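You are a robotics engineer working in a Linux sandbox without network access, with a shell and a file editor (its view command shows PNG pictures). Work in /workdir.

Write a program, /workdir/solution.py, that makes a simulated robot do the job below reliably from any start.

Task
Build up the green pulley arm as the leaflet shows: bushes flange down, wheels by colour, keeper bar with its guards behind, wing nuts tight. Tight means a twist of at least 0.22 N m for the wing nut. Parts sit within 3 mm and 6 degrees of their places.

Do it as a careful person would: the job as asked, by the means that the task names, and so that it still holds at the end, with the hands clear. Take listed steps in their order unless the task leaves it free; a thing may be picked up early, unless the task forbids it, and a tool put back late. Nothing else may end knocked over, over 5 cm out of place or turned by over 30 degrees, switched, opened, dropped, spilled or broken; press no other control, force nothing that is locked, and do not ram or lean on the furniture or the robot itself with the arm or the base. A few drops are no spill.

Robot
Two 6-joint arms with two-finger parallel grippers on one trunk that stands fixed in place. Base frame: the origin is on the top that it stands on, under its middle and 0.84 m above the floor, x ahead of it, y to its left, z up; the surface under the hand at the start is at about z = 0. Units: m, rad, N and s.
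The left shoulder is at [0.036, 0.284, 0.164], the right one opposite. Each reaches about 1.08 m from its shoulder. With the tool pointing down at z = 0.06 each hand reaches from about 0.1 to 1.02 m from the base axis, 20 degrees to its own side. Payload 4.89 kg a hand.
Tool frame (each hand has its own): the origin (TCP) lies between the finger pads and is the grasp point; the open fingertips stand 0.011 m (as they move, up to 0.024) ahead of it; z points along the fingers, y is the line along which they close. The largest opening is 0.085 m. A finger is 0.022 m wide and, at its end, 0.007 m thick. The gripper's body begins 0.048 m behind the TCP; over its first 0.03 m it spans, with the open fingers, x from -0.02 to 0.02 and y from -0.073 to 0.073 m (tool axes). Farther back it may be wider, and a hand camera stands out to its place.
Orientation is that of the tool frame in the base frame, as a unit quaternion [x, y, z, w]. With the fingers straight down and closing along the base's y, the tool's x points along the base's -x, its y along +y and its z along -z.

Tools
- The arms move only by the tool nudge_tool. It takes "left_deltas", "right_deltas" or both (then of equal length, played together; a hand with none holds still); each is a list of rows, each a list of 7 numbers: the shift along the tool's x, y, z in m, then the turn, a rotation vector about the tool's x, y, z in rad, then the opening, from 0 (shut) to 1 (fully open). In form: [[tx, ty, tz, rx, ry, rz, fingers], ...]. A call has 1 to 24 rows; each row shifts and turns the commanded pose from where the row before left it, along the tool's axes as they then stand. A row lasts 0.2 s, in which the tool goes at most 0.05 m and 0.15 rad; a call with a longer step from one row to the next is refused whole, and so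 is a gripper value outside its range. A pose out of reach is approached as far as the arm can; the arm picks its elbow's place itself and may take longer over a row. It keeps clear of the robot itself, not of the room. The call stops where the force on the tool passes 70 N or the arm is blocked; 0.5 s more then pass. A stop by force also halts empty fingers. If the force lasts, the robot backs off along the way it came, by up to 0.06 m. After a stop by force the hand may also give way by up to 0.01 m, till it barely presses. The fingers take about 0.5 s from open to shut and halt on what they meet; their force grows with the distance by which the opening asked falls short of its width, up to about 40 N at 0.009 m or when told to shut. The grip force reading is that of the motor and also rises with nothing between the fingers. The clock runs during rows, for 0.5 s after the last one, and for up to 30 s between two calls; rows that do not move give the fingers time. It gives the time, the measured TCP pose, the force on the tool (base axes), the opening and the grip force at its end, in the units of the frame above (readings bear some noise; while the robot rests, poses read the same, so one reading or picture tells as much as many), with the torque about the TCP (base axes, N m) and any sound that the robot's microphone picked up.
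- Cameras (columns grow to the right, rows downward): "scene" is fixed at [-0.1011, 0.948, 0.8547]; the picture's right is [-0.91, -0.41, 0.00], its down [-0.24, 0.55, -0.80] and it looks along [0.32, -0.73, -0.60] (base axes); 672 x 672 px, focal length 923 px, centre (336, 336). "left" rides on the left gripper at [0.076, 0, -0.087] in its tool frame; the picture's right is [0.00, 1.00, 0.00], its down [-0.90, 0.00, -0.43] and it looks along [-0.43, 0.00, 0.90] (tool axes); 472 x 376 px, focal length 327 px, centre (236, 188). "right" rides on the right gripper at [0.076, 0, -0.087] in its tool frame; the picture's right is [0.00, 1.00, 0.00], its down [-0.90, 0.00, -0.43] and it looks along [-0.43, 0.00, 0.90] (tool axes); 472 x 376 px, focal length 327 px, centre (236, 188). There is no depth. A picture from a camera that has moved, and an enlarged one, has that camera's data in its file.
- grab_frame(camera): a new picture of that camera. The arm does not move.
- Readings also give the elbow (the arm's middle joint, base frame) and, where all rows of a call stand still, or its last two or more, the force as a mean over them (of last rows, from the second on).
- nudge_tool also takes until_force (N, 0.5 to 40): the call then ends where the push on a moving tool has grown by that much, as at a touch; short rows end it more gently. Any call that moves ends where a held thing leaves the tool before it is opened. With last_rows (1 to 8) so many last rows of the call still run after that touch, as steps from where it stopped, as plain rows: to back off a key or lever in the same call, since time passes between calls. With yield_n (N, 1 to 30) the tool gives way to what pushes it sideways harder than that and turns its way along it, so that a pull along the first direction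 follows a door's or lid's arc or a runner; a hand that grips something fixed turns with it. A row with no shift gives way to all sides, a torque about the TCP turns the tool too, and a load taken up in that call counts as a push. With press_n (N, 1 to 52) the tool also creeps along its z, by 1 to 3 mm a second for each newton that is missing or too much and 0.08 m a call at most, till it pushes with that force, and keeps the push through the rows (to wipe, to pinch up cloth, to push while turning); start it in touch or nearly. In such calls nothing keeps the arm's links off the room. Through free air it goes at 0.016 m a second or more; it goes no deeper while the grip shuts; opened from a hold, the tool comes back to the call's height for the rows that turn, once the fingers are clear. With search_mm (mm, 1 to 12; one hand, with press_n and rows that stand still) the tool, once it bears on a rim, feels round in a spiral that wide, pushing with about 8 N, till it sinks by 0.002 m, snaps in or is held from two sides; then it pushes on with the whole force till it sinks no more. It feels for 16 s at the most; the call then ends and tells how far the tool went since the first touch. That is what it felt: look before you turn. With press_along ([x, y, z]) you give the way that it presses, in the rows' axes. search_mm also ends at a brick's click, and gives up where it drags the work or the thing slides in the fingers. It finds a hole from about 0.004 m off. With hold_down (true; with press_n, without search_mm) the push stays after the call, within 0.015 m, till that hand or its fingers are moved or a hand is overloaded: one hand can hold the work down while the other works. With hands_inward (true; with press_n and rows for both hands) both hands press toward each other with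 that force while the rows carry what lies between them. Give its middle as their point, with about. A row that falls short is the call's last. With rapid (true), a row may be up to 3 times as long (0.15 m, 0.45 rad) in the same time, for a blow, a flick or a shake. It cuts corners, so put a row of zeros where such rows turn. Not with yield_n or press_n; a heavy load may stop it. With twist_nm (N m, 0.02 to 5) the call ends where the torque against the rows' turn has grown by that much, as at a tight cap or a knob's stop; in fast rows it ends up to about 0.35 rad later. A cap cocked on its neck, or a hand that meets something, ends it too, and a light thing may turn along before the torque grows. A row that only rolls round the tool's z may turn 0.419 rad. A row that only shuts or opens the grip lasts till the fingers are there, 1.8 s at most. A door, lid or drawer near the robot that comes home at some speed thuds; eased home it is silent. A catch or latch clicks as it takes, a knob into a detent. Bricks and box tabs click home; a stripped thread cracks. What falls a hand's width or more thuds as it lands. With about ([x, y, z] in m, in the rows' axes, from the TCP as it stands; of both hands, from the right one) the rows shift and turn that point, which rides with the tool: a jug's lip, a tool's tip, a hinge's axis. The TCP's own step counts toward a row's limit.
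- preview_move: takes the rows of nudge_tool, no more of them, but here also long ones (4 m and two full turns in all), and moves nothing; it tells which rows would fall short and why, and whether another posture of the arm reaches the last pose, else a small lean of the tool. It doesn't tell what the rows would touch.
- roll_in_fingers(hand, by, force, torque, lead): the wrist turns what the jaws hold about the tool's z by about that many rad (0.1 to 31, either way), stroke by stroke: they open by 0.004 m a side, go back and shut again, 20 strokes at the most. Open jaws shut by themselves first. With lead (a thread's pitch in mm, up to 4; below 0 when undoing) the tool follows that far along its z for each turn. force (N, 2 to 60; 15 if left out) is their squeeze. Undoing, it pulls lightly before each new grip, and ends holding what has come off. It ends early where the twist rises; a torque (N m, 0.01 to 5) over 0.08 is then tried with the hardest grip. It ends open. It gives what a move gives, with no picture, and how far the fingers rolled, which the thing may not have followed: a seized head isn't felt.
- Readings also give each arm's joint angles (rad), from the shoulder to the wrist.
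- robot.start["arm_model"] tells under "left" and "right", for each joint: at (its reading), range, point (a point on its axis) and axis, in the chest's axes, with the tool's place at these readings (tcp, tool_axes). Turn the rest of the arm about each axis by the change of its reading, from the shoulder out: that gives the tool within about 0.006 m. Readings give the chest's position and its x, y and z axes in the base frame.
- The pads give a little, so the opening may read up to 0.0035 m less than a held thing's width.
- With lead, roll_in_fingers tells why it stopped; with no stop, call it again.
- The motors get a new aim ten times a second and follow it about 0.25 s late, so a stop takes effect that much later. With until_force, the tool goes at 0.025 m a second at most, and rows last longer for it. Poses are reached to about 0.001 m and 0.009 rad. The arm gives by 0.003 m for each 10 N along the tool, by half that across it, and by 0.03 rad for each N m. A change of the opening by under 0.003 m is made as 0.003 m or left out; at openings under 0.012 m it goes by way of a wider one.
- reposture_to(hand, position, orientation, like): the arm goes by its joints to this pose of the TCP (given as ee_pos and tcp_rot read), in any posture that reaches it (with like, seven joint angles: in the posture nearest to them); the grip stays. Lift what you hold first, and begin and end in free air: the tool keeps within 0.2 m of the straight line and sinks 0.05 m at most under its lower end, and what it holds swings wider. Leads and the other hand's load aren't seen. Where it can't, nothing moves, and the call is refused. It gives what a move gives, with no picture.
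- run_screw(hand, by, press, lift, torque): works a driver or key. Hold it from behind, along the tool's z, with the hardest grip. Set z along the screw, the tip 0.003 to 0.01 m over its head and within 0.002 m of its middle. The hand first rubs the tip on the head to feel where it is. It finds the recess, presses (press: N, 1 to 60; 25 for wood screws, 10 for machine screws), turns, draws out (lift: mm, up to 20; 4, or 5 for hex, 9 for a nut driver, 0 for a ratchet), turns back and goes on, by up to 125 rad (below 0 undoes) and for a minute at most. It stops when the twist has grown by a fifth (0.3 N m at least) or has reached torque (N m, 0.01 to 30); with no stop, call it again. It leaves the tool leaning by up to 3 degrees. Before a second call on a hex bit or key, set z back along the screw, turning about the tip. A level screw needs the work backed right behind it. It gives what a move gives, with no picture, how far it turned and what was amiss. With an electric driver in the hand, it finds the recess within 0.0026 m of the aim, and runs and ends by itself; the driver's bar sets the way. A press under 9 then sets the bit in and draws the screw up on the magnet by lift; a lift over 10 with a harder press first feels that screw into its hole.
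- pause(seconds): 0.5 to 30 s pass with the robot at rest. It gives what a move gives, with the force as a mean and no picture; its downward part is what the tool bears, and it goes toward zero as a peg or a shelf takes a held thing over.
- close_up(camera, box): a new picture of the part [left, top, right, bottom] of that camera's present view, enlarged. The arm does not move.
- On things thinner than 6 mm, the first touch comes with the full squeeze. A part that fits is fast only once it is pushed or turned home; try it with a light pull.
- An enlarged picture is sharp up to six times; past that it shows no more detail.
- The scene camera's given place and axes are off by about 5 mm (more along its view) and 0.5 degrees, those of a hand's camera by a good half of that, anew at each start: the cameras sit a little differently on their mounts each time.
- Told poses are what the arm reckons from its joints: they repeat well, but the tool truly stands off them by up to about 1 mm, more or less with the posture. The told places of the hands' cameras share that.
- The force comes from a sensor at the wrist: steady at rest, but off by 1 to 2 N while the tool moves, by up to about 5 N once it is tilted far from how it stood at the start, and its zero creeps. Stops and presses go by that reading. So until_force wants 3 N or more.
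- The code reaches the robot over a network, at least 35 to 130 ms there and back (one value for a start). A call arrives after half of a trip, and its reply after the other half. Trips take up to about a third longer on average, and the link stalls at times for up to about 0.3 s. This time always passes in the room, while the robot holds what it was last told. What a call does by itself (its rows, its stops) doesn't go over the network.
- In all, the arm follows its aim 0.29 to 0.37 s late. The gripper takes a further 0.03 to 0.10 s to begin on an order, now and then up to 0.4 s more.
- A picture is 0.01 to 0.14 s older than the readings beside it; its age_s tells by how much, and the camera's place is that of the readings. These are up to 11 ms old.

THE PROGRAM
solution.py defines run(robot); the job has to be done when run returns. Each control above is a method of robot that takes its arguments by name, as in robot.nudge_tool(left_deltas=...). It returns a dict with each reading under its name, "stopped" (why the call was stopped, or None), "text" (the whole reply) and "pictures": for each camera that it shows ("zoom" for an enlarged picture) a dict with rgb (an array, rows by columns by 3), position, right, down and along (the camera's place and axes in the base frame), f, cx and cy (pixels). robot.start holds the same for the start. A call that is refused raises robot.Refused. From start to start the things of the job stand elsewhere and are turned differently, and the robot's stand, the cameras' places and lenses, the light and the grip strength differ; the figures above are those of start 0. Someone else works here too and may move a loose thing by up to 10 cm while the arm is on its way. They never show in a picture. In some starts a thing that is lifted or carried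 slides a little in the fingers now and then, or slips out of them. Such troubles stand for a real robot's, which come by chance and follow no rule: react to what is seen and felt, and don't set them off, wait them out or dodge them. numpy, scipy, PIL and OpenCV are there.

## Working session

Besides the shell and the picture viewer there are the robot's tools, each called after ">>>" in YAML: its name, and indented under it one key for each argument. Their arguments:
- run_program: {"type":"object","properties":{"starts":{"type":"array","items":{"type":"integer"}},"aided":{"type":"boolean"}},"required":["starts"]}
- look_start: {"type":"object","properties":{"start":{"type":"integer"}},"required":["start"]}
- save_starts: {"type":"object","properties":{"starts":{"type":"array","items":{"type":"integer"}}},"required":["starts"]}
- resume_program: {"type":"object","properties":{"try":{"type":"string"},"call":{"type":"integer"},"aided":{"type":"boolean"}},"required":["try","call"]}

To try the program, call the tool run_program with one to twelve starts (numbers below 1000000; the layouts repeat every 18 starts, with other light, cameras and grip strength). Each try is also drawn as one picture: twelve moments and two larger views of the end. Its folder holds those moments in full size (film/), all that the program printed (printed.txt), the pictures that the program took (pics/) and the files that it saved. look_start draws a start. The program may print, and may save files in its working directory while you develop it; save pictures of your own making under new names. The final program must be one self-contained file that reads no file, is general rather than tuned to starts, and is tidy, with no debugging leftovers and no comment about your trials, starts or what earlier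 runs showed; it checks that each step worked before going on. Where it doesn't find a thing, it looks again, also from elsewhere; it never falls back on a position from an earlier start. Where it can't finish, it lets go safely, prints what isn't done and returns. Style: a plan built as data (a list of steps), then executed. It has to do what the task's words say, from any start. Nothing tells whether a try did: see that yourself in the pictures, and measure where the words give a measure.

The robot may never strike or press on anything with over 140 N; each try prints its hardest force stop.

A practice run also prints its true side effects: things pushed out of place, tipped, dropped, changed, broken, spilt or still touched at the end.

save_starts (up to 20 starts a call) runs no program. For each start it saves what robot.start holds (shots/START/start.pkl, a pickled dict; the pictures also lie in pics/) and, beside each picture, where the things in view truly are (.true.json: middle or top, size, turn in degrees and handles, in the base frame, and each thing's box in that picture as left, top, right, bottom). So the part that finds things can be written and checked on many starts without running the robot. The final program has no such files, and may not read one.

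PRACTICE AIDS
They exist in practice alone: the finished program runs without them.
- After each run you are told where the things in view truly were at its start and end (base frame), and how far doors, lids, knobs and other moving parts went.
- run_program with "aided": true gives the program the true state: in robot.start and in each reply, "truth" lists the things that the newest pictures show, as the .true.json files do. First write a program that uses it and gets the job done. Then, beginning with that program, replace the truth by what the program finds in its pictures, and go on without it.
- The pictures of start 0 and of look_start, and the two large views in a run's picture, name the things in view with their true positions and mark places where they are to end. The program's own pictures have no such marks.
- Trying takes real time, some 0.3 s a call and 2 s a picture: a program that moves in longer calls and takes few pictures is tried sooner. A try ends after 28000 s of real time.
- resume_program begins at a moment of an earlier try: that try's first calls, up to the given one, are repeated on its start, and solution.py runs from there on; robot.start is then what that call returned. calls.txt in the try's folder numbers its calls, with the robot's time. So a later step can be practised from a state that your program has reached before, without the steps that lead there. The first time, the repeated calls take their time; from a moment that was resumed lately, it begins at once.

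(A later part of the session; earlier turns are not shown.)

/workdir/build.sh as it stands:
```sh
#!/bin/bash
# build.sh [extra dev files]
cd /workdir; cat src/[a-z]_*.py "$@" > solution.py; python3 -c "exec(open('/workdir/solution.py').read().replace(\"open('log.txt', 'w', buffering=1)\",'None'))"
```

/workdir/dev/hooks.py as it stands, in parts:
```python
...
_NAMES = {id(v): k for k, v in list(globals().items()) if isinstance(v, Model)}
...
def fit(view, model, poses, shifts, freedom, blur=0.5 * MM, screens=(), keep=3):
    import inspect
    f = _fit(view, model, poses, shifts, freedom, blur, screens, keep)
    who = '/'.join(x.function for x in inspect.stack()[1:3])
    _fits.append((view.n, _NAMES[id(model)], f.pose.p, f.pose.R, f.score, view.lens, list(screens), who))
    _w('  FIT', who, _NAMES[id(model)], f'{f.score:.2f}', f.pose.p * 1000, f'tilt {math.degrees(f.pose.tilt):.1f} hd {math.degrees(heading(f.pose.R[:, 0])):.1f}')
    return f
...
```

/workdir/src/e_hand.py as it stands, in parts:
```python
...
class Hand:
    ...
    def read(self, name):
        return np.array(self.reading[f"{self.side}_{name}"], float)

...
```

```bash
cd /workdir && cat src/f_job.py src/g_plan.py
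```

```text
# ---------------------------------------------------------------- the job

TRAVEL = 0.125  # TCP height at which the fingers and their load clear the tray and the arm
BESIDE = np.array([0.04, 0.0, 0.0])  # from a thing to the TCP, for a steep view of it past the fingers
SURVEYS = [(0.36, 0.02, 0.45), (0.30, 0.04, 0.45), (0.33, -0.12, 0.29), (0.33, 0.18, 0.29),
           (0.25, -0.12, 0.29), (0.25, 0.18, 0.29)]
TIGHT = 0.38  # N m: well over what is asked, and well under what would drag the pulley arm round
STROKE_END = -1.15  # the wrist's roll at the end of a half turn; it leaves room for the tightening
SET_DOWN = pointing(math.pi / 2, (-1.05, 0, 0))  # the tool, when it sets a fallen part upright


class Job:
    def __init__(self, robot):
        self.hand, self.other = Hand(robot, "right"), Hand(robot, "left")
        self.arm = None  # pose of the pulley arm: x from its wall plate to its free end
        self.studs = []  # the studs' tops
        self.colours = None  # of the wheels, from the wall plate on
        self.begun = set()  # (kind, station) of the parts that the hand has set about
        self.fitted = set()  # and of those that are home
        self.seen = []  # (kind, colour, point) of the loose parts
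        self.clearings = []  # (kind, point) of the flat places from which parts were taken
        self.failed_grips = []  # (point, yaw)
        self.held = None  # (kind, the tool's pose when it took the part, the part's pose in the tool)

    # ---- getting about

    def travel(self, point, R=DOWN, z=TRAVEL, rest=2):
        self.hand.rise(min(z, TRAVEL))
        self.hand.move(Pose(at_height(point, z), R), rest=rest)

    def overview(self, place):
        if not self.held:
            self.hand.opening = FULL_OPENING
        self.travel(place, pointing(0, (0, 0.22, 0)), place[2])
        view = self.hand.look()
        return view, TopView(view, 18 * MM, self.hand.fingers())

    def clear_hands(self):
        """Lifts both hands. The idle arm rears up and turns inward, which takes its shoulder out of the way."""
        self.other.rise(0.55)
        self.other.move(Pose(np.array([0.36, 0.05, 0.95]), rz(-0.6) @ ry(-1.4) @ DOWN))
        self.hand.rise(0.42)

    def withdraw(self):
        self.hand.rise(TRAVEL)
        self.hand.move(Pose(np.array([0.35, -0.1, 0.35]), DOWN))

    def let_go(self):
        """Puts back what the hand carries, or else opens it where it is, and lifts it."""
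        hand, held, self.held = self.hand, self.held, None
        if held and hand.width > held[0].width / 2:
            kind, taken_at, _ = held
            self.travel(taken_at.p, taken_at.R, rest=0)
            hand.feel(-UP * TRAVEL, 5, 2.5 * MM)
            self.occupy(taken_at.p)
        if hand.opening == 0:
            hand.set_jaws(min(hand.width + 16 * MM, FULL_OPENING))
        hand.rise(TRAVEL)

    def clearing(self, kind, otherwise):
        """A flat place that has room for such a part, by preference near the middle of the work."""
        places = [point for former, point in self.clearings if (former is WHEELS or kind is not WHEELS)
                  and all(level_gap(point, note[2]) > 0.045 for note in self.seen)]
        return min(places, key=lambda point: level_gap(point, self.arm.p), default=otherwise)

    def occupy(self, place):
        self.clearings = [clearing for clearing in self.clearings if level_gap(clearing[1], place) > 0.02]

    # ---- finding things

    def find_arm(self):
        """Finds the pulley arm by its colour or, where parts cover that, round where it last stood."""
        model = pulley_arm(sum(kind is WHEELS for kind, _ in self.fitted), (BARS, 1) in self.fitted)
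        best = Fit(None, 0.0)
        for place in SURVEYS[1:] + SURVEYS[:1]:
            view, top = self.overview(place)
            best = max(best, recognise_strip(top, top.green(), model, 0), key=lambda one: one.score)
            if best.score < SURE and self.arm:
                poses = [Pose(self.arm.p, rz(0.025 * k) @ self.arm.R) for k in range(-20, 21)]
                nearby = fit(view, model, poses, level_grid(0.11, 3 * MM), [0.01, 0.01, 0.002, 0, 0, 0.05], 2 * MM,
                             keep=8)
                best = max(best, nearby, key=lambda one: one.score)
            if best.score > SURE:
                break
        if best.score < LIKELY:
            raise Setback("the pulley arm was not found")
        self.arm = Pose(at_height(best.pose.p, 0), best.pose.R)
        self.studs = [self.arm.place([x * MM, 0, STUD_TOP]) for x in STATIONS]

    def on_a_stud(self, view, point):
        """Whether what a view shows at the point may be a stud, or a part that is on one."""
        return any(level_gap(view.on_level(view.project(point), z), top) < 12 * MM
                   for top in self.studs for z in (0.03, 0.045, 0.06))

    def survey(self, place, kind, count):
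        """Notes the loose parts of a kind that show from a place, until count of them are noted."""
        view, top = self.overview(place)
        found = []
        for point in {"bush": top.bushes, "wheel": top.wheels, "wing nut": top.nuts}[kind.name]():
            if len(found) == count:
                break
            if self.on_a_stud(view, point) or any(level_gap(point, known) < 0.02 for _, _, known in found):
                continue
            close = self.hand.look_at(point, kind.field)
            part = recognise(close, kind, point, 14 * MM)
            if part.score > LIKELY:
                colour = wheel_colour(close, part.pose) if kind is WHEELS else None
                found.append((kind, colour, part.pose.place([0, 0, 0.01])))
        self.seen = [note for note in self.seen if note[0] is not kind] + found

    def find_part(self, kind, colour, near, count):
        """A loose part's pose and the close view that shows it. count: how many of its kind are loose."""
        for place in [None] + SURVEYS:
            if place:
                self.survey(place, kind, count)
            notes = [note for note in self.seen if note[0] is kind and colour in (None, note[1])]
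            for note in sorted(notes, key=lambda note: level_gap(note[2], near)):
                self.seen = [other for other in self.seen if other is not note]
                self.hand.opening = kind.opening
                self.travel(note[2] + BESIDE)
                view = self.hand.look_at(note[2], kind.field)
                part = recognise(view, kind, note[2], 18 * MM)
                if part.score > LIKELY and (colour is None or wheel_colour(view, part.pose) == colour):
                    return part.pose, view
        raise Setback(f"no loose {colour + ' ' if colour else ''}{kind.name} was found")

    def find_bar(self):
        for place in SURVEYS:
            _, top = self.overview(place)
            found = recognise_strip(top, top.black(), BAR, 21 * MM)
            if found.score > FAINT:
                self.hand.opening = BARS.opening
                self.travel(found.pose.p, pointing(heading(found.pose.R[:, 0])), 0.16)
                found = fit(self.hand.look(), BAR, [found.pose], level_grid(0.015, 1 * MM),
                            [0.01, 0.01, 0.01, 0.1, 0.03, 0.05], 0.8 * MM, self.hand.fingers())
                if found.score > LIKELY:
                    return found.pose
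        raise Setback("the keeper bar was not found")

    def measure_stud(self, station):
        """Measures a stud's top from where the hand is. Tells whether it stands where it was thought to."""
        expected = self.studs[station]
        found = fit(self.hand.look_at(expected, 0.04), STUD_END, [Pose(expected, UPRIGHT)],
                    level_grid(6 * MM, 0.3 * MM), [0.01, 0.01, 0, 0, 0, 0], 0.25 * MM)
        if found.score > LIKELY:
            self.studs[station] = found.pose.p
        return found.score > LIKELY

    def measure_held(self):
        """The pose of the carried part in the tool's frame."""
        hand = self.hand
        kind, taken_at, expected = self.held
        if abs(hand.width - kind.width) > 3 * MM:
            raise Setback(f"the {kind.name} is no longer in the fingers")
        tool, pivot = hand.pose, np.array([0, 0, 0.018])
        view = hand.look() if kind is BARS else hand.look_at((tool @ expected).place([0, 0, 0.01]), 0.7 * kind.field)
        best = Fit(None, 0.0)
        for angles, radius in (([0], 3 * MM), (np.arange(-8, 9) * 0.06, 10 * MM)):
            poses = [tool @ Pose(pivot - ry(angle) @ pivot, ry(angle)) @ expected for angle in angles]
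            shifts = level_grid(radius, 0.6 * MM)[:, [0, 2, 1]] @ tool.R.T
            found = fit(view, kind.model, poses, shifts, [0.005] * 3 + [0.05] * 3, 0.4 * MM, hand.fingers(), keep=5)
            best = max(best, found, key=lambda one: one.score)
            if best.score > SURE:
                break
        if best.score > FAINT:
            self.held = (kind, taken_at, tool.inverse() @ best.pose)
        return self.held[2]

    def seen_on_stud(self, kind, station):
        """Looks at a stud, and returns the pose of the part of that kind on it, or None."""
        place = self.studs[station]
        self.travel(place + BESIDE)
        if kind is BARS:
            view, origin, attitudes = self.hand.look(), self.arm_middle().p, [self.arm_middle().R]
        else:
            view, origin = self.hand.look_at(at_height(place, kind.seat + 0.012), 0.7 * kind.field), place
            attitudes = [pose.R for pose in kind.standing]
        heights = np.arange(kind.seat - 2 * MM, STUD_TOP + 2 * MM, 0.8 * MM)
        shifts = np.vstack([level_grid(1.2 * MM, 0.6 * MM) + UP * (z - kind.seat) for z in heights])
        screens = self.hand.fingers() + [face_planes(stud(0) * MM + at_height(top, 0)) for top in self.studs]
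        found = fit(view, kind.model, [Pose(at_height(origin, kind.seat), R) for R in attitudes], shifts,
                    [0.003] * 3 + [0.03] * 3, 0.4 * MM, screens)
        return found.pose if found.score > FAINT else None

    def arm_middle(self):
        """The middle of the row of studs, and its direction, as last measured."""
        return Pose(np.mean(self.studs, axis=0), rz(heading(self.studs[-1] - self.studs[0])))

    # ---- preparing

    def calibrate(self):
        """Finds how the camera sits on its mount, from several views of one wheel."""
        hand = self.hand
        wheel, _ = self.find_part(WHEELS, None, self.arm.p + [0, 0.1, 0], 4)
        top = wheel.place([0, 0, 16 * MM])
        hand.opening = FULL_OPENING
        views = []
        for offset, yaw, lean in (((0.03, 0.05, 0.13), 0, 0), ((0, 0, 0.07), 1.5, 0), ((0, 0, 0.07), 0, 0.3),
                                  ((0, 0, 0.07), -1.5, 0), ((0, 0, 0.07), 0, -0.45), ((0, -0.04, 0.19), 0, 0)):
            hand.move(Pose(top + ry(lean) @ offset, pointing(yaw, (0, lean, 0))), rest=2)
            views.append(hand.look_at(top, 0.095))
        lens, centre, ring = hand.lens, wheel.p, circle(0.025, 16 * MM)

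        def misses(values):
            for view in views:
                view.correct(values[:7])
            return np.concatenate([((view.project(ring + values[7:]) - uv) / view.scale(centre)).ravel()
                                   for view, uv in zip(views, seen)])

        usual = np.array([0.003] * 3 + [0.006] * 3 + [0.004])
        for radius in (12 * MM, 2 * MM):
            fits = [fit(view, WHEEL, [Pose(centre, UPRIGHT)], level_grid(radius, 0.6 * MM), [0.01] * 3 + [0] * 3,
                        0.6 * MM) for view in views]
            seen = [view.project(ring + found.pose.p) for view, found in zip(views, fits)]
            values = least_squares(lambda x: np.r_[misses(x) / (0.4 * MM), x[:7] / usual], np.r_[lens, centre],
                                   x_scale=MM).x
            worst = np.abs(misses(values)).max()
            lens, centre = values[:7], values[7:]
        if worst > 0.8 * MM or min(found.score for found in fits) < LIKELY:
            raise Setback("the views of the wheel do not agree")
        hand.lens = lens
        self.seen.append((WHEELS, wheel_colour(views[0], Pose(centre, UPRIGHT)), top))

    def read_leaflet(self):
        hand, readings = self.hand, []
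        for ahead, aside, lean in ((0.13, -0.1, -0.55), (0.1, 0.0, -0.6), (0.1, -0.2, -0.6), (0.13, -0.1, -0.3)):
            hand.move(Pose(at_height(self.arm.p + [ahead, aside, 0], 0.34), pointing(0, (0, lean, 0))), rest=1)
            for across, width in ((0.5, 1), (0.3, 0.55), (0.6, 0.55)):
                readings += wheel_orders(hand.enlarge(hand.size * [across, 0.3], hand.size[0] * width).rgb)
            order = max(readings, key=readings.count, default=None)
            if readings.count(order) >= max(2, 0.75 * len(readings)):
                self.colours = order
                return
        raise Setback("the order of the wheels could not be read from the leaflet")

    # ---- taking parts

    def grip_yaw(self, kind, part, view):
        """The yaw at which to take a standing part: along a nut's wings, else where the fingers have most room."""
        if kind is NUTS:
            return wrap(heading(part.R[:, 0]) + 0.5, math.pi) - 0.5
        gap = np.linspace(kind.width / 2 + 2 * MM, kind.opening / 2 + 12 * MM, 9)
        footprint = np.array([(x, side * y, z) for x in np.linspace(-0.013, 0.013, 14) for y in gap
                              for side in (1, -1) for z in (2 * MM, 17 * MM)])
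        yaws = np.arange(-7, 5) * math.pi / 12
        crowding = clutter(view, kind.model, part, [part.p + footprint @ rz(yaw).T for yaw in yaws])
        tried = sum(np.cos(yaws - yaw) ** 8 for point, yaw in self.failed_grips if level_gap(point, part.p) < 0.01)
        return yaws[np.argmin(np.array(crowding) + 0.003 * np.abs(yaws) + tried)]

    def take(self, kind, part, yaw):
        """Grips a standing part from above and lifts it."""
        hand = self.hand
        ahead = UP * (kind.tips + fingertips(kind.width))
        self.failed_grips.append((part.p, yaw))
        self.travel(part.p, pointing(yaw), rest=0)
        hand.move(Pose(at_height(part.p, max(part.p[2] + 0.06, 0.075)), pointing(yaw)), rest=2)
        view = hand.look() if kind is BARS else hand.look_at(part.place([0, 0, 0.01]), 0.7 * kind.field)
        again = fit(view, kind.model, [part], level_grid(5 * MM, 0.6 * MM), [0.005, 0.005, 0.001, 0, 0, 0.05],
                    0.5 * MM, hand.fingers())
        if again.score < LIKELY:
            raise Setback(f"the {kind.name} is no longer where it was")
        part = again.pose
        grip = Pose(part.p + ahead, pointing(yaw))
        hand.move(grip.shifted(UP * 0.028), rest=1)
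        if hand.feel(grip.p - hand.pose.p, 5, 4 * MM) and hand.pose.p[2] > grip.p[2] + 2 * MM:
            raise Setback(f"the fingers met something on their way down to the {kind.name}")
        hand.set_jaws(0)
        if abs(hand.width - kind.width) > 2 * MM:
            raise Setback(f"the fingers did not close on the {kind.name}")
        self.failed_grips.pop()
        in_tool = hand.pose.inverse() @ part
        self.held = (kind, hand.pose, Pose(in_tool.p * [1, 0, 1], in_tool.R))
        if kind in (BUSHES, WHEELS):
            self.clearings.append((kind, part.p))
        hand.move(hand.pose.shifted(UP * 0.02), pace=0.01)

    def stand_up(self, kind, part):
        """Takes a fallen part across its axis, swings it nearly upright and sets it down on a flat place."""
        hand = self.hand
        axis, centre = part.R[:, 2], part.place([0, 0, kind.lying_grip])
        across = unit(np.cross(axis, UP))
        if kind is NUTS:
            across = unit(across + part.R[:, 0] * np.sign(part.R[:, 0] @ across))
        lean, yaw = lean_and_yaw(np.column_stack([axis, across, np.cross(axis, across)]))
        bearing = hand.bearing(centre)
        R = pointing(bearing + np.clip(wrap(yaw - bearing), -ROLL_RANGE, ROLL_RANGE), lean)
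        hand.opening = kind.lying_width + 6 * MM
        self.travel(centre, R, rest=0)
        grip = Pose(centre - R[:, 2] * (fingertips(hand.opening) - 5 * MM), R)
        hand.align(grip.shifted(UP * (kind.lying_width / 2 + 8 * MM)))
        if hand.feel(UP * (grip.p[2] - 6 * MM - hand.pose.p[2]), 4, 1.5 * MM):
            hand.move(hand.pose.shifted(UP * 1.2 * MM))
        hand.set_jaws(0)
        if abs(hand.width - kind.lying_width) > 3 * MM:
            self.seen.append((kind, None, centre))
            raise Setback(f"the fingers did not close across the fallen {kind.name}")
        self.held = (kind, hand.pose, None)
        hand.move(hand.pose.shifted(UP * 0.02), pace=0.01)
        place = self.clearing(kind, centre)
        self.occupy(place)
        self.travel(place, pointing(lean_and_yaw(SET_DOWN)[1]), rest=0)
        hand.move(Pose(at_height(place, 0.09) - SET_DOWN[:, 2] * 0.02, SET_DOWN))
        hand.move(hand.pose.shifted(-UP * 0.04), rest=2)
        hand.feel(-UP * 0.05, 4, 1.2 * MM)
        self.held = None
        hand.set_jaws(kind.lying_width + 10 * MM)
        hand.move(hand.pose.shifted(UP * 0.04), pace=0.01)
        hand.rise(TRAVEL)
        self.seen.append((kind, None, at_height(place, 0.014)))
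        return place

    def fetch(self, kind, station):
        if kind is BARS:
            bar = self.find_bar()
            return self.take(kind, bar, wrap(heading(bar.R[:, 0]) + math.pi / 2, math.pi) - math.pi / 2)
        colour, near = self.colours[station] if kind is WHEELS else None, self.studs[station]
        for _ in range(3):
            part, view = self.find_part(kind, colour, near, 4 - station)
            if part.tilt < 0.5:
                return self.take(kind, part, self.grip_yaw(kind, part, view))
            near = self.stand_up(kind, part)
        raise Setback(f"the {kind.name} does not stay upright")

    # ---- fitting parts

    def hold_over(self, kind, station, yaw=None):
        """Brings the carried part in line with its stud or studs, just over their tops."""
        hand = self.hand
        for last in (False, True):
            if kind is BARS:
                row = self.arm_middle()
                tool = row.R @ self.held[2].R.T
                self.travel(self.studs[station] + row.R @ [0, 0.035, 0] + tool[:, 0] * -0.05,
                            pointing(lean_and_yaw(tool)[1]))
            else:
                self.travel(self.studs[station] + BESIDE)
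            before = self.studs[station]
            if self.measure_stud(station):
                break
            if last:
                raise Setback("the stud was not found")
            self.find_arm()
        held = self.measure_held()
        if kind is BARS:
            target = row.shifted(self.studs[station] - before)
        else:
            swing = np.cross((DOWN @ held.R)[:, 2], UP)
            R = turn(unit(swing) * math.asin(np.linalg.norm(swing))) @ DOWN @ held.R
            target = Pose(self.studs[station], rz(yaw or 0) @ R)
        tool = target.shifted(UP * 3 * MM) @ held.inverse()
        hand.move(Pose(at_height(tool.p, TRAVEL), tool.R))
        hand.align(tool)
        return held

    def slide_on(self, kind, station):
        """Lowers the carried part over its stud as far as it goes lightly, and lets go of it."""
        hand = self.hand
        for depth in (9 * MM, 9 * MM, 3.5 * MM):
            held = self.hold_over(kind, station)
            hand.feel(-UP * 9 * MM, 5, 1.2 * MM)
            if (hand.pose @ held).p[2] > STUD_TOP - 1.5 * MM:
                continue
            borne = hand.feel(UP * (kind.seat - 5 * MM - (hand.pose @ held).p[2]), 11, 2 * MM)
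            underside = (hand.pose @ held).p[2]
            if underside < STUD_TOP - depth and (borne or underside > kind.seat - 3.5 * MM):
                self.held = None
                hand.set_jaws(kind.opening)
                return hand.rise(TRAVEL)
        raise Setback(f"the {kind.name} does not go over the stud")

    def press_home(self, kind, station):
        """Presses a part down with the fingertips, to either side of the stud."""
        hand = self.hand
        middle = self.arm_middle()
        place = middle.p if kind is BARS else self.studs[station]
        R = pointing(heading(middle.R[:, 0]) + math.pi / 2)
        hand.opening = kind.press_gap
        self.travel(place, R, rest=1)
        hand.align(Pose(at_height(place, STUD_TOP + 8 * MM + fingertips(kind.press_gap)), R))
        face = kind.seat + kind.press_face
        hand.feel(UP * (face - 2 * MM - hand.tip_height), 5, 2.5 * MM)
        for _ in range(14):
            hand.send(hand.rows_to(hand.pose.shifted(-UP * 3.9 * MM), 1 * MM))
            if hand.push > (20 if hand.tip_height < face + 0.3 * MM else 48):
                break
        hand.rise(TRAVEL)

    def resume(self, kind, station):
        """The pose of a part that an earlier attempt has left on its stud, or None."""
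        part = self.seen_on_stud(kind, station) if (kind, station) in self.begun else None
        self.begun.add((kind, station))
        return part

    def fit_part(self, kind, station):
        """Sees to it that the part is on its stud and home."""
        part = self.resume(kind, station)
        if part is None:
            self.fetch(kind, station)
            self.slide_on(kind, station)
            part = self.seen_on_stud(kind, station)
        if part is not None and (kind is WHEELS or part.p[2] > kind.seat + 1.8 * MM):
            self.press_home(kind, station)
            part = self.seen_on_stud(kind, station)
        if part is None or part.p[2] > kind.seat + 1.8 * MM:
            raise Setback(f"the {kind.name} is not home")
        self.fitted.add((kind, station))

    def start_thread(self, station):
        """Sets the carried nut on its stud and turns it until a light pull shows that the thread has taken."""
        hand = self.hand
        for _ in range(3):
            held = self.hold_over(NUTS, station, hand.bearing(self.studs[station]) + 2.75)
            if not hand.feel(-UP * 7 * MM, 4, 1 * MM):
                continue
            step = hand.row(rotation=hand.pose.R.T @ -UP * ROW_TURN)
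            hand.send([step] * round((hand.roll - STROKE_END) / ROW_TURN), press_n=5, about=[float(v) for v in held.p])
            if hand.feel(UP * 7 * MM, 8, 0.8 * MM):
                self.held = None
                hand.set_jaws(0.05)
                return lean_and_yaw(hand.pose.R)[1]
        raise Setback("the wing nut's thread does not take")

    def wind_tight(self, at_rest):
        """Turns the gripped nut on in small steps, until two in a row have met the full twist."""
        hand, twists = self.hand, [0.0, 0.0]
        while min(twists[-2:]) < TIGHT:
            if hand.roll < 0.08 - ROLL_RANGE or len(twists) > 26:
                raise Setback("the wing nut is not tight yet")
            hand.send(hand.roll_rows(0.08, 0.04))
            twists.append(hand.twist - at_rest)

    def screw_down(self, station, wings):
        """Runs a started nut down in half turns and tightens it. wings: the heading of its wings."""
        hand, place = self.hand, self.studs[station]
        lowest = hand.bearing(place) + STROKE_END + 0.3
        hand.opening = 0.05
        grip = Pose(at_height(place, NUTS.seat + 3.5 * MM + fingertips(NUTS.width)),
                    pointing(lowest + (wings - lowest) % math.pi))
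        if level_gap(hand.pose.p, place) > 5 * MM:
            self.travel(place, grip.R, rest=0)
        else:
            hand.send(hand.roll_rows(-2.9))
        hand.align(grip)
        for _ in range(20):
            at_rest = hand.twist
            hand.set_jaws(0)
            if abs(hand.width - NUTS.width) > 2.5 * MM:
                raise Setback("the fingers did not close on the wing nut's hub")
            if hand.send(hand.roll_rows(hand.roll - STROKE_END), twist_nm=0.12):
                self.wind_tight(at_rest)
                hand.set_jaws(0.05)
                return hand.rise(TRAVEL)
            hand.opening = 0.05
            hand.send([hand.row()] + hand.roll_rows(-math.pi))
        raise Setback("the wing nut does not get tight")

    def fit_nut(self, station):
        nut = self.resume(NUTS, station)
        if nut is None:
            self.fetch(NUTS, station)
            self.screw_down(station, self.start_thread(station))
        else:
            self.screw_down(station, heading(nut.R[:, 0]))
        nut = self.seen_on_stud(NUTS, station)
        if nut is None or nut.p[2] > NUTS.seat + 2.5 * MM:
            raise Setback("the wing nut is not down on the bar")


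# ---------------------------------------------------------------- the plan

ATTEMPTS = 6
STUDS = range(len(STATIONS))
PLAN = [
    ("lift the hands clear", Job.clear_hands, ()),
    ("find the pulley arm", Job.find_arm, ()),
    ("read the wheels' order from the leaflet", Job.read_leaflet, ()),
    ("calibrate the camera", Job.calibrate, ()),
    ("measure the pulley arm", Job.find_arm, ()),
    *[(f"fit the bush on stud {i + 1}", Job.fit_part, (BUSHES, i)) for i in STUDS],
    *[(f"fit the wheel on stud {i + 1}", Job.fit_part, (WHEELS, i)) for i in STUDS],
    ("fit the keeper bar", Job.fit_part, (BARS, 1)),
    *[(f"screw the wing nut tight on stud {i + 1}", Job.fit_nut, (i,)) for i in STUDS],
    ("take the hand away", Job.withdraw, ()),
]


def run(robot):
    job = Job(robot)
    troubles = (Setback, robot.Refused)
    for index, (name, action, arguments) in enumerate(PLAN):
        for _ in range(ATTEMPTS):
            try:
                action(job, *arguments)
                break
            except troubles as trouble:
                print(f"{name}: {trouble}")
                with suppress(*troubles):
                    job.let_go()
        else:
            with suppress(*troubles):
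                job.withdraw()
            print("Not done:", "; ".join(step[0] for step in PLAN[index:]))
            return
    print("The pulley arm is built up.")
```

```bash
cd /workdir && sed -i 's/_NAMES\[id(model)\]/_NAMES.get(id(model), "ARM")/g' dev/hooks.py && grep -n "_NAMES" dev/hooks.py && python3 - <<'E'
import re
s=open('/workdir/dev/hooks.py').read()
s=s.replace("{_NAMES.get(id(model), \"ARM\")}","{_NAMES.get(id(model), 'ARM')}")
open('/workdir/dev/hooks.py','w').write(s)
E
./build.sh dev/hooks.py && cat dev/lg.py dev/show.py
```

```text
8:_NAMES = {id(v): k for k, v in list(globals().items()) if isinstance(v, Model)}
33:    _fits.append((view.n, _NAMES.get(id(model), "ARM"), f.pose.p, f.pose.R, f.score, view.lens, list(screens), who))
34:    _w('  FIT', who, _NAMES.get(id(model), "ARM"), f'{f.score:.2f}', f.pose.p * 1000, f'tilt {math.degrees(f.pose.tilt):.1f} hd {math.degrees(heading(f.pose.R[:, 0])):.1f}')
import sys,re,glob
# lg.py run_start pattern [n0 n1]  : compact log lines
def lines(run):
    a,b=run.split('_'); return open(f'/workdir/runs/{a}_start{b}/log.txt').read().split('\n')
def short(l):
    l=re.sub(r'stopped in row\s*(\d+) \((right|left) hand\): ',r'S\1:',l).replace('the force on the tool changed by a','force').replace('the torque grew by the amount asked; the','twist')
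    l=re.sub(r'(\w+)/(\w+)/\w+',r'\1/\2',l); l=re.sub(r'\s+',' ',l).replace("'until_force': ",'uf').replace("'press_n': ",'pn').replace('[ ','[').replace(' ]',']').replace(', ',' ')
    return l[:190]
if __name__=='__main__':
  for run in sys.argv[1].split(','):
    n0,n1=(int(sys.argv[3]),int(sys.argv[4])) if len(sys.argv)>3 else (0,99999)
    print('--',run)
    for l in lines(run):
        m=re.search(r'#(\d+)',l)
        if m and n0<=int(m.group(1))<=n1 and re.search(sys.argv[2],l): print(short(l))
exec(open('/workdir/dev/t.py').read())
# show.py cols run:n,n,n run:n ...
ims=[]
for a in sys.argv[2:]:
    run,ns=a.split(':'); run=os.path.basename(glob.glob(f'/workdir/runs/{run.split("_")[0]}_start{run.split("_")[1]}')[0]); F=fits(run)
    for n in map(int,ns.split(',')):
        fs=[f for f in F if f[0]==n]
        if not fs: ims.append(draw(View(pic(run,n),I0),[],f'{run} #{n}')); continue
        f=max(fs,key=lambda f:f[4])
        ims.append(draw(View(pic(run,n),f[5]),[(globals()[f[1]],Pose(f[2],f[3]))],f'{run} #{n} {f[7]} {f[4]:.2f}',screens=f[6]))
sheet(ims,int(sys.argv[1]))
```

>>> run_program:
  starts: [0,1,4,8,11,14]
  aided: true

```text
start 0: the program ran to its end; ended at 1002 s after 636 calls; force stops 0; side effects: none; picture: runs/020_start0/film.png
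truly, at the start (base frame, m): green pulley arm middle [0.232, 0.006, 0.043], turned -90.0 degrees; brass bush middle [0.346, 0.25, 0.015], turned -90.0 degrees; red pulley wheel middle [0.428, -0.131, 0.012], turned -90.0 degrees; brass bush middle [0.346, 0.2, 0.015], turned -90.0 degrees; yellow pulley wheel middle [0.428, 0.243, 0.012], turned -90.0 degrees; brass bush middle [0.431, 0.1, 0.015], turned -90.0 degrees; white pulley wheel middle [0.425, -0.204, 0.012], turned -100.0 degrees; brass bush middle [0.431, 0.045, 0.015], turned -90.0 degrees; blue pulley wheel middle [0.428, 0.161, 0.012], turned -90.0 degrees; black keeper bar middle [0.354, 0.015, 0.018], turned -90.0 degrees; wing nut middle [0.431, -0.015, 0.015], turned -180.0 degrees; wing nut middle [0.431, -0.073, 0.015], turned -180.0 degrees; wing nut middle [0.346, -0.163, 0.015], turned -180.0 degrees; wing nut middle [0.347, -0.221, 0.015], turned -180.0 degrees; lid middle [0.614, -0.346, 0.18], turned 105.0 degrees; lid middle [0.688, -0.337, 0.17], turned 94.0 degrees
truly, at the end (base frame, m): green pulley arm middle [0.23, 0.007, 0.043], turned -90.0 degrees; red pulley wheel middle [0.23, 0.096, 0.035], turned -121.0 degrees; yellow pulley wheel middle [0.23, 0.016, 0.035], turned -120.0 degrees; white pulley wheel middle [0.23, -0.065, 0.035], turned -103.0 degrees; blue pulley wheel middle [0.23, -0.145, 0.035], turned -95.0 degrees; black keeper bar middle [0.24, -0.025, 0.043], turned -90.0 degrees; wing nut middle [0.23, 0.095, 0.064], turned -113.0 degrees; wing nut middle [0.23, -0.145, 0.064], turned -143.0 degrees; wing nut middle [0.23, 0.015, 0.064], turned -119.0 degrees; wing nut middle [0.23, -0.065, 0.064], turned -140.0 degrees; pulley arm leaflet middle [0.605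, -0.078, 0.133], turned -90.0 degrees; long beige tray middle [0.386, 0.015, 0.011], turned -90.0 degrees; lid middle [0.614, -0.346, 0.18], turned 105.0 degrees; bag sealer arm middle [0.48, -0.457, 0.159], turned to -0.0 degrees (shut 0.0, open 24.0); spray bottle trigger middle [0.65, 0.184, 0.225], turned to -0.0 degrees (shut 0.0, open 20.0)
truly, parts that move: stud press lever turns from 0 (shut) to 38 (open) degrees: -0 at the start, -0 to -0 on the way, -0 at the end; spray bottle trigger turns from 0 (shut) to 20 (open) degrees: -0 at the start, -0 to -0 on the way, -0 at the end; bag sealer arm turns from 0 (shut) to 24 (open) degrees: -0 at the start, -0 to -0 on the way, -0 at the end
[54s #42] fit the bush on stud 1: the bush is no longer where it was
[1002s #636] The pulley arm is built up.
time 1001.9 cpu 17

start 1: the program ran to its end; ended at 1004 s after 639 calls; force stops 0; side effects: none; picture: runs/020_start1/film.png
truly, at the start (base frame, m): green pulley arm middle [0.232, 0.055, 0.043], turned -90.0 degrees; brass bush middle [0.348, 0.29, 0.015], turned -90.0 degrees; red pulley wheel middle [0.43, -0.091, 0.012], turned -90.0 degrees; brass bush middle [0.348, 0.24, 0.015], turned -90.0 degrees; yellow pulley wheel middle [0.43, 0.283, 0.012], turned -90.0 degrees; brass bush middle [0.433, 0.14, 0.015], turned -90.0 degrees; white pulley wheel middle [0.43, -0.173, 0.012], turned -90.0 degrees; brass bush middle [0.433, 0.085, 0.015], turned -90.0 degrees; blue pulley wheel middle [0.43, 0.201, 0.012], turned -90.0 degrees; black keeper bar middle [0.356, 0.055, 0.018], turned -90.0 degrees; wing nut middle [0.433, 0.025, 0.015], turned 180.0 degrees; wing nut middle [0.433, -0.033, 0.015], turned 180.0 degrees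; wing nut middle [0.334, -0.136, 0.013], turned 148.0 degrees; wing nut middle [0.348, -0.181, 0.015], turned 180.0 degrees; lid middle [0.573, -0.306, 0.18], turned 92.0 degrees; spray bottle trigger middle [0.65, 0.233, 0.225], turned to -0.0 degrees (shut 0.0, open 20.0)
truly, at the end (base frame, m): green pulley arm middle [0.231, 0.054, 0.043], turned -90.0 degrees; red pulley wheel middle [0.231, 0.142, 0.035], turned -62.0 degrees; yellow pulley wheel middle [0.231, 0.062, 0.035], turned -120.0 degrees; brass bush middle [0.23, -0.018, 0.035], turned -90.0 degrees; white pulley wheel middle [0.23, -0.017, 0.035], turned -60.0 degrees; brass bush middle [0.231, 0.062, 0.035], turned -107.0 degrees; blue pulley wheel middle [0.23, -0.097, 0.035], turned -91.0 degrees; black keeper bar middle [0.242, 0.022, 0.043], turned -91.0 degrees; wing nut middle [0.232, 0.142, 0.064], turned -110.0 degrees; wing nut middle [0.23, -0.098, 0.064], turned -126.0 degrees; wing nut middle [0.231, 0.062, 0.064], turned 55.0 degrees; wing nut middle [0.23, -0.018, 0.064], turned -122.0 degrees; long beige tray middle [0.388, 0.055, 0.011], turned -90.0 degrees; bag sealer arm middle [0.48, -0.408, 0.159], turned to -0.0 degrees (shut 0.0, open 24.0); pulley arm leaflet middle [0.647, -0.028, 0.133], turned -92.0 degrees; hand wash bottle middle [0.573, -0.306, 0.094], turned 92.0 degrees
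truly, parts that move: spray bottle trigger turns from 0 (shut) to 20 (open) degrees: -0 at the start, -0 to -0 on the way, -0 at the end; bag sealer arm turns from 0 (shut) to 24 (open) degrees: -0 at the start, -0 to -0 on the way, -0 at the end
[181s #142] fit the wheel on stud 1: the wheel is no longer where it was
[1004s #639] The pulley arm is built up.
time 1004.0 cpu 23

start 4: the program ran to its end; ended at 1306 s after 858 calls; force stops 3, the hardest at 154 N; side effects: none; picture: runs/020_start4/film.png
truly, at the start (base frame, m): green pulley arm middle [0.232, 0.056, 0.043], turned -90.0 degrees; brass bush middle [0.348, 0.29, 0.015], turned -90.0 degrees; red pulley wheel middle [0.43, -0.091, 0.012], turned -90.0 degrees; brass bush middle [0.348, 0.24, 0.015], turned -90.0 degrees; yellow pulley wheel middle [0.43, 0.283, 0.012], turned -90.0 degrees; brass bush middle [0.433, 0.14, 0.015], turned -90.0 degrees; white pulley wheel middle [0.43, -0.173, 0.012], turned -90.0 degrees; brass bush middle [0.433, 0.085, 0.015], turned -90.0 degrees; blue pulley wheel middle [0.43, 0.201, 0.012], turned -90.0 degrees; black keeper bar middle [0.356, 0.055, 0.018], turned -90.0 degrees; wing nut middle [0.433, 0.025, 0.015], turned -180.0 degrees; wing nut middle [0.433, -0.033, 0.015], turned -180.0 degrees; wing nut middle [0.348, -0.123, 0.015], turned -180.0 degrees; wing nut middle [0.331, -0.167, 0.012], turned 126.0 degrees; lid middle [0.628, -0.301, 0.18], turned 105.0 degrees; lid middle [0.701, -0.291, 0.17], turned 93.0 degrees
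truly, at the end (base frame, m): green pulley arm middle [0.275, 0.056, 0.054], turned -75.0 degrees; red pulley wheel middle [0.253, 0.14, 0.043], turned -45.0 degrees; yellow pulley wheel middle [0.274, 0.062, 0.046], turned -46.0 degrees; white pulley wheel middle [0.295, -0.014, 0.049], turned -46.0 degrees; blue pulley wheel middle [0.317, -0.091, 0.052], turned -76.0 degrees; black keeper bar middle [0.293, 0.027, 0.057], turned -75.0 degrees; wing nut middle [0.249, 0.14, 0.073], turned -76.0 degrees; wing nut middle [0.312, -0.091, 0.087], turned -178.0 degrees; wing nut middle [0.27, 0.063, 0.075], turned -102.0 degrees; wing nut middle [0.291, -0.014, 0.078], turned 73.0 degrees; lid middle [0.628, -0.301, 0.18], turned 105.0 degrees; long beige tray middle [0.387, 0.057, 0.011], turned -90.0 degrees; bag sealer arm middle [0.48, -0.407, 0.159], turned to -0.0 degrees (shut 0.0, open 24.0); pulley arm leaflet middle [0.627, -0.025, 0.133], turned -93.0 degrees; lid middle [0.701, -0.291, 0.17], turned 93.0 degrees; hand wash bottle middle [0.628, -0.301, 0.094], turned 105.0 degrees
truly, parts that move: spray bottle trigger turns from 0 (shut) to 20 (open) degrees: -0 at the start, -0 to -0 on the way, -0 at the end; bag sealer arm turns from 0 (shut) to 24 (open) degrees: -0 at the start, -0 to -0 on the way, -0 at the end; stud press lever turns from 0 (shut) to 38 (open) degrees: -0 at the start, -0 to -0 on the way, -0 at the end
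[205s #154] fit the wheel on stud 1: the wheel is no longer where it was
[1001s #633] screw the wing nut tight on stud 4: the pulley arm was not found
[1033s #653] screw the wing nut tight on stud 4: the right hand did not get through: stopped in row 11 (right hand): the force on the tool passed its limit at 143 N (the readings are from after the stop); the commanded pose is now the measured one
[1057s #671] screw the wing nut tight on stud 4: the right hand did not get through: stopped in row 11 (right hand): the force on the tool passed its limit at 154 N (the readings are from after the stop); the commanded pose is now the measured one
[1081s #689] screw the wing nut tight on stud 4: the right hand did not get through: stopped in row 11 (right hand): the force on the tool passed its limit at 78 N (the readings are from after the stop); the commanded pose is now the measured one
[1182s #775] screw the wing nut tight on stud 4: no loose wing nut was found
[1293s #857] screw the wing nut tight on stud 4: no loose wing nut was found
[1306s #858] Not done: screw the wing nut tight on stud 4; take the hand away
time 1306.4 cpu 264

start 8: the program ran to its end; ended at 970 s after 639 calls; force stops 0; side effects: none; picture: runs/020_start8/film.png
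truly, at the start (base frame, m): green pulley arm middle [0.182, 0.006, 0.043], turned -90.0 degrees; brass bush middle [0.298, 0.24, 0.015], turned -90.0 degrees; red pulley wheel middle [0.38, -0.141, 0.012], turned -90.0 degrees; brass bush middle [0.298, 0.19, 0.015], turned -90.0 degrees; yellow pulley wheel middle [0.38, 0.233, 0.012], turned -90.0 degrees; brass bush middle [0.383, 0.09, 0.015], turned -90.0 degrees; white pulley wheel middle [0.38, -0.223, 0.012], turned -90.0 degrees; brass bush middle [0.383, 0.035, 0.015], turned -90.0 degrees; blue pulley wheel middle [0.38, 0.151, 0.012], turned -90.0 degrees; black keeper bar middle [0.306, 0.005, 0.018], turned -90.0 degrees; wing nut middle [0.383, -0.025, 0.015], turned -180.0 degrees; wing nut middle [0.383, -0.083, 0.015], turned -180.0 degrees; wing nut middle [0.298, -0.173, 0.015], turned -180.0 degrees; wing nut middle [0.31, -0.235, 0.013], turned -126.0 degrees; spray bottle trigger middle [0.6, 0.184, 0.225], turned to -0.0 degrees (shut 0.0, open 20.0); lid middle [0.527, -0.343, 0.18], turned 95.0 degrees
truly, at the end (base frame, m): green pulley arm middle [0.179, 0.004, 0.043], turned -91.0 degrees; red pulley wheel middle [0.18, 0.092, 0.035], turned -121.0 degrees; yellow pulley wheel middle [0.179, 0.012, 0.035], turned -121.0 degrees; white pulley wheel middle [0.179, -0.067, 0.035], turned -61.0 degrees; blue pulley wheel middle [0.178, -0.147, 0.035], turned -91.0 degrees; black keeper bar middle [0.19, -0.028, 0.043], turned -91.0 degrees; wing nut middle [0.18, 0.092, 0.064], turned -112.0 degrees; wing nut middle [0.178, -0.068, 0.064], turned -132.0 degrees; wing nut middle [0.179, 0.012, 0.064], turned -98.0 degrees; wing nut middle [0.177, -0.148, 0.064], turned 32.0 degrees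; pulley arm leaflet middle [0.555, -0.078, 0.133], turned -90.0 degrees; lid middle [0.527, -0.343, 0.18], turned 95.0 degrees; long beige tray middle [0.338, 0.005, 0.011], turned -90.0 degrees; spray bottle trigger middle [0.6, 0.184, 0.225], turned to -0.0 degrees (shut 0.0, open 20.0); hand wash bottle middle [0.527, -0.343, 0.094], turned 95.0 degrees
truly, parts that move: spray bottle trigger turns from 0 (shut) to 20 (open) degrees: -0 at the start, -0 to -0 on the way, -0 at the end; stud press lever turns from 0 (shut) to 38 (open) degrees: -0 at the start, -0 to -0 on the way, -0 at the end; bag sealer arm turns from 0 (shut) to 24 (open) degrees: -0 at the start, -0 to -0 on the way, -0 at the end
[970s #639] The pulley arm is built up.
time 970.2 cpu 26

start 11: the program ran to its end; ended at 897 s after 617 calls; force stops 0; side effects: none; picture: runs/020_start11/film.png
truly, at the start (base frame, m): green pulley arm middle [0.232, -0.044, 0.043], turned -90.0 degrees; red pulley wheel middle [0.43, -0.191, 0.012], turned -90.0 degrees; brass bush middle [0.348, 0.14, 0.015], turned -90.0 degrees; yellow pulley wheel middle [0.43, 0.183, 0.012], turned -90.0 degrees; brass bush middle [0.433, 0.04, 0.015], turned -90.0 degrees; white pulley wheel middle [0.43, -0.273, 0.012], turned -90.0 degrees; brass bush middle [0.433, -0.015, 0.015], turned -90.0 degrees; blue pulley wheel middle [0.43, 0.101, 0.012], turned -90.0 degrees; black keeper bar middle [0.356, -0.045, 0.018], turned -90.0 degrees; wing nut middle [0.433, -0.075, 0.015], turned -180.0 degrees; wing nut middle [0.433, -0.133, 0.015], turned -180.0 degrees; wing nut middle [0.348, -0.223, 0.015], turned -180.0 degrees; wing nut middle [0.348, -0.281, 0.015], turned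 -180.0 degrees; spray bottle trigger middle [0.65, 0.134, 0.225], turned to -0.0 degrees (shut 0.0, open 20.0); lid middle [0.61, -0.403, 0.18], turned 98.0 degrees; bag sealer arm middle [0.48, -0.507, 0.159], turned to -0.0 degrees (shut 0.0, open 24.0)
truly, at the end (base frame, m): green pulley arm middle [0.229, -0.047, 0.043], turned -91.0 degrees; red pulley wheel middle [0.231, 0.041, 0.035], turned -121.0 degrees; yellow pulley wheel middle [0.23, -0.04, 0.035], turned -120.0 degrees; brass bush middle [0.229, -0.119, 0.035], turned -78.0 degrees; white pulley wheel middle [0.229, -0.119, 0.035], turned -118.0 degrees; brass bush middle [0.229, -0.04, 0.035], turned -109.0 degrees; blue pulley wheel middle [0.228, -0.199, 0.035], turned -91.0 degrees; black keeper bar middle [0.24, -0.079, 0.043], turned -91.0 degrees; wing nut middle [0.231, 0.041, 0.064], turned -122.0 degrees; wing nut middle [0.227, -0.199, 0.064], turned -164.0 degrees; wing nut middle [0.23, -0.039, 0.064], turned -117.0 degrees; wing nut middle [0.228, -0.119, 0.064], turned -134.0 degrees; long beige tray middle [0.388, -0.045, 0.011], turned -90.0 degrees; pulley arm leaflet middle [0.605, -0.128, 0.133], turned -90.0 degrees; spray bottle trigger middle [0.65, 0.134, 0.225], turned to -0.0 degrees (shut 0.0, open 20.0); lid middle [0.61, -0.403, 0.18], turned 98.0 degrees
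truly, parts that move: spray bottle trigger turns from 0 (shut) to 20 (open) degrees: -0 at the start, -0 to -0 on the way, -0 at the end; bag sealer arm turns from 0 (shut) to 24 (open) degrees: -0 at the start, -0 to -0 on the way, -0 at the end
[897s #617] The pulley arm is built up.
time 896.6 cpu 26

start 14: the program ran to its end; ended at 991 s after 656 calls; force stops 0; side effects: none; picture: runs/020_start14/film.png
truly, at the start (base frame, m): green pulley arm middle [0.232, 0.106, 0.043], turned -90.0 degrees; brass bush middle [0.348, 0.34, 0.015], turned -90.0 degrees; red pulley wheel middle [0.442, -0.043, 0.012], turned 164.0 degrees; brass bush middle [0.348, 0.29, 0.015], turned -90.0 degrees; yellow pulley wheel middle [0.43, 0.333, 0.012], turned -90.0 degrees; brass bush middle [0.433, 0.19, 0.015], turned -90.0 degrees; white pulley wheel middle [0.43, -0.123, 0.012], turned -90.0 degrees; brass bush middle [0.433, 0.135, 0.015], turned -90.0 degrees; blue pulley wheel middle [0.43, 0.251, 0.012], turned -90.0 degrees; black keeper bar middle [0.356, 0.105, 0.018], turned -90.0 degrees; wing nut middle [0.433, 0.075, 0.015], turned -180.0 degrees; wing nut middle [0.433, 0.017, 0.015], turned -180.0 degrees; wing nut middle [0.348, -0.073, 0.015], turned -180.0 degrees; wing nut middle [0.369, -0.124, 0.012], turned 19.0 degrees; spray bottle trigger middle [0.65, 0.284, 0.225], turned to -0.0 degrees (shut 0.0, open 20.0); stud press lever middle [0.456, 0.51, 0.322], turned to -0.0 degrees (shut 0.0, open 38.0)
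truly, at the end (base frame, m): green pulley arm middle [0.23, 0.107, 0.043], turned -90.0 degrees; red pulley wheel middle [0.23, 0.196, 0.035], turned -179.0 degrees; yellow pulley wheel middle [0.229, 0.116, 0.035], turned -120.0 degrees; white pulley wheel middle [0.229, 0.035, 0.035], turned -63.0 degrees; blue pulley wheel middle [0.23, -0.045, 0.035], turned -91.0 degrees; black keeper bar middle [0.24, 0.075, 0.043], turned -90.0 degrees; wing nut middle [0.23, 0.195, 0.064], turned -116.0 degrees; wing nut middle [0.229, 0.035, 0.064], turned -117.0 degrees; wing nut middle [0.23, 0.115, 0.064], turned -137.0 degrees; wing nut middle [0.229, -0.045, 0.064], turned 28.0 degrees; bag sealer arm middle [0.48, -0.357, 0.159], turned to -0.0 degrees (shut 0.0, open 24.0); pulley arm leaflet middle [0.605, 0.022, 0.133], turned -90.0 degrees; long beige tray middle [0.388, 0.105, 0.011], turned -90.0 degrees; bag sealer middle [0.415, -0.385, 0.05], turned -90.0 degrees
truly, parts that move: spray bottle trigger turns from 0 (shut) to 20 (open) degrees: -0 at the start, -0 to -0 on the way, -0 at the end; stud press lever turns from 0 (shut) to 38 (open) degrees: -0 at the start, -0 to -0 on the way, -0 at the end; stud press ram slides from 0 (shut) to 46 (open) mm: -0 at the start, -0 to -0 on the way, -0 at the end; bag sealer arm turns from 0 (shut) to 24 (open) degrees: -0 at the start, -0 to -0 on the way, -0 at the end
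[110s #92] fit the bush on stud 3: the bush is no longer where it was
[991s #656] The pulley arm is built up.
time 991.2 cpu 23
```

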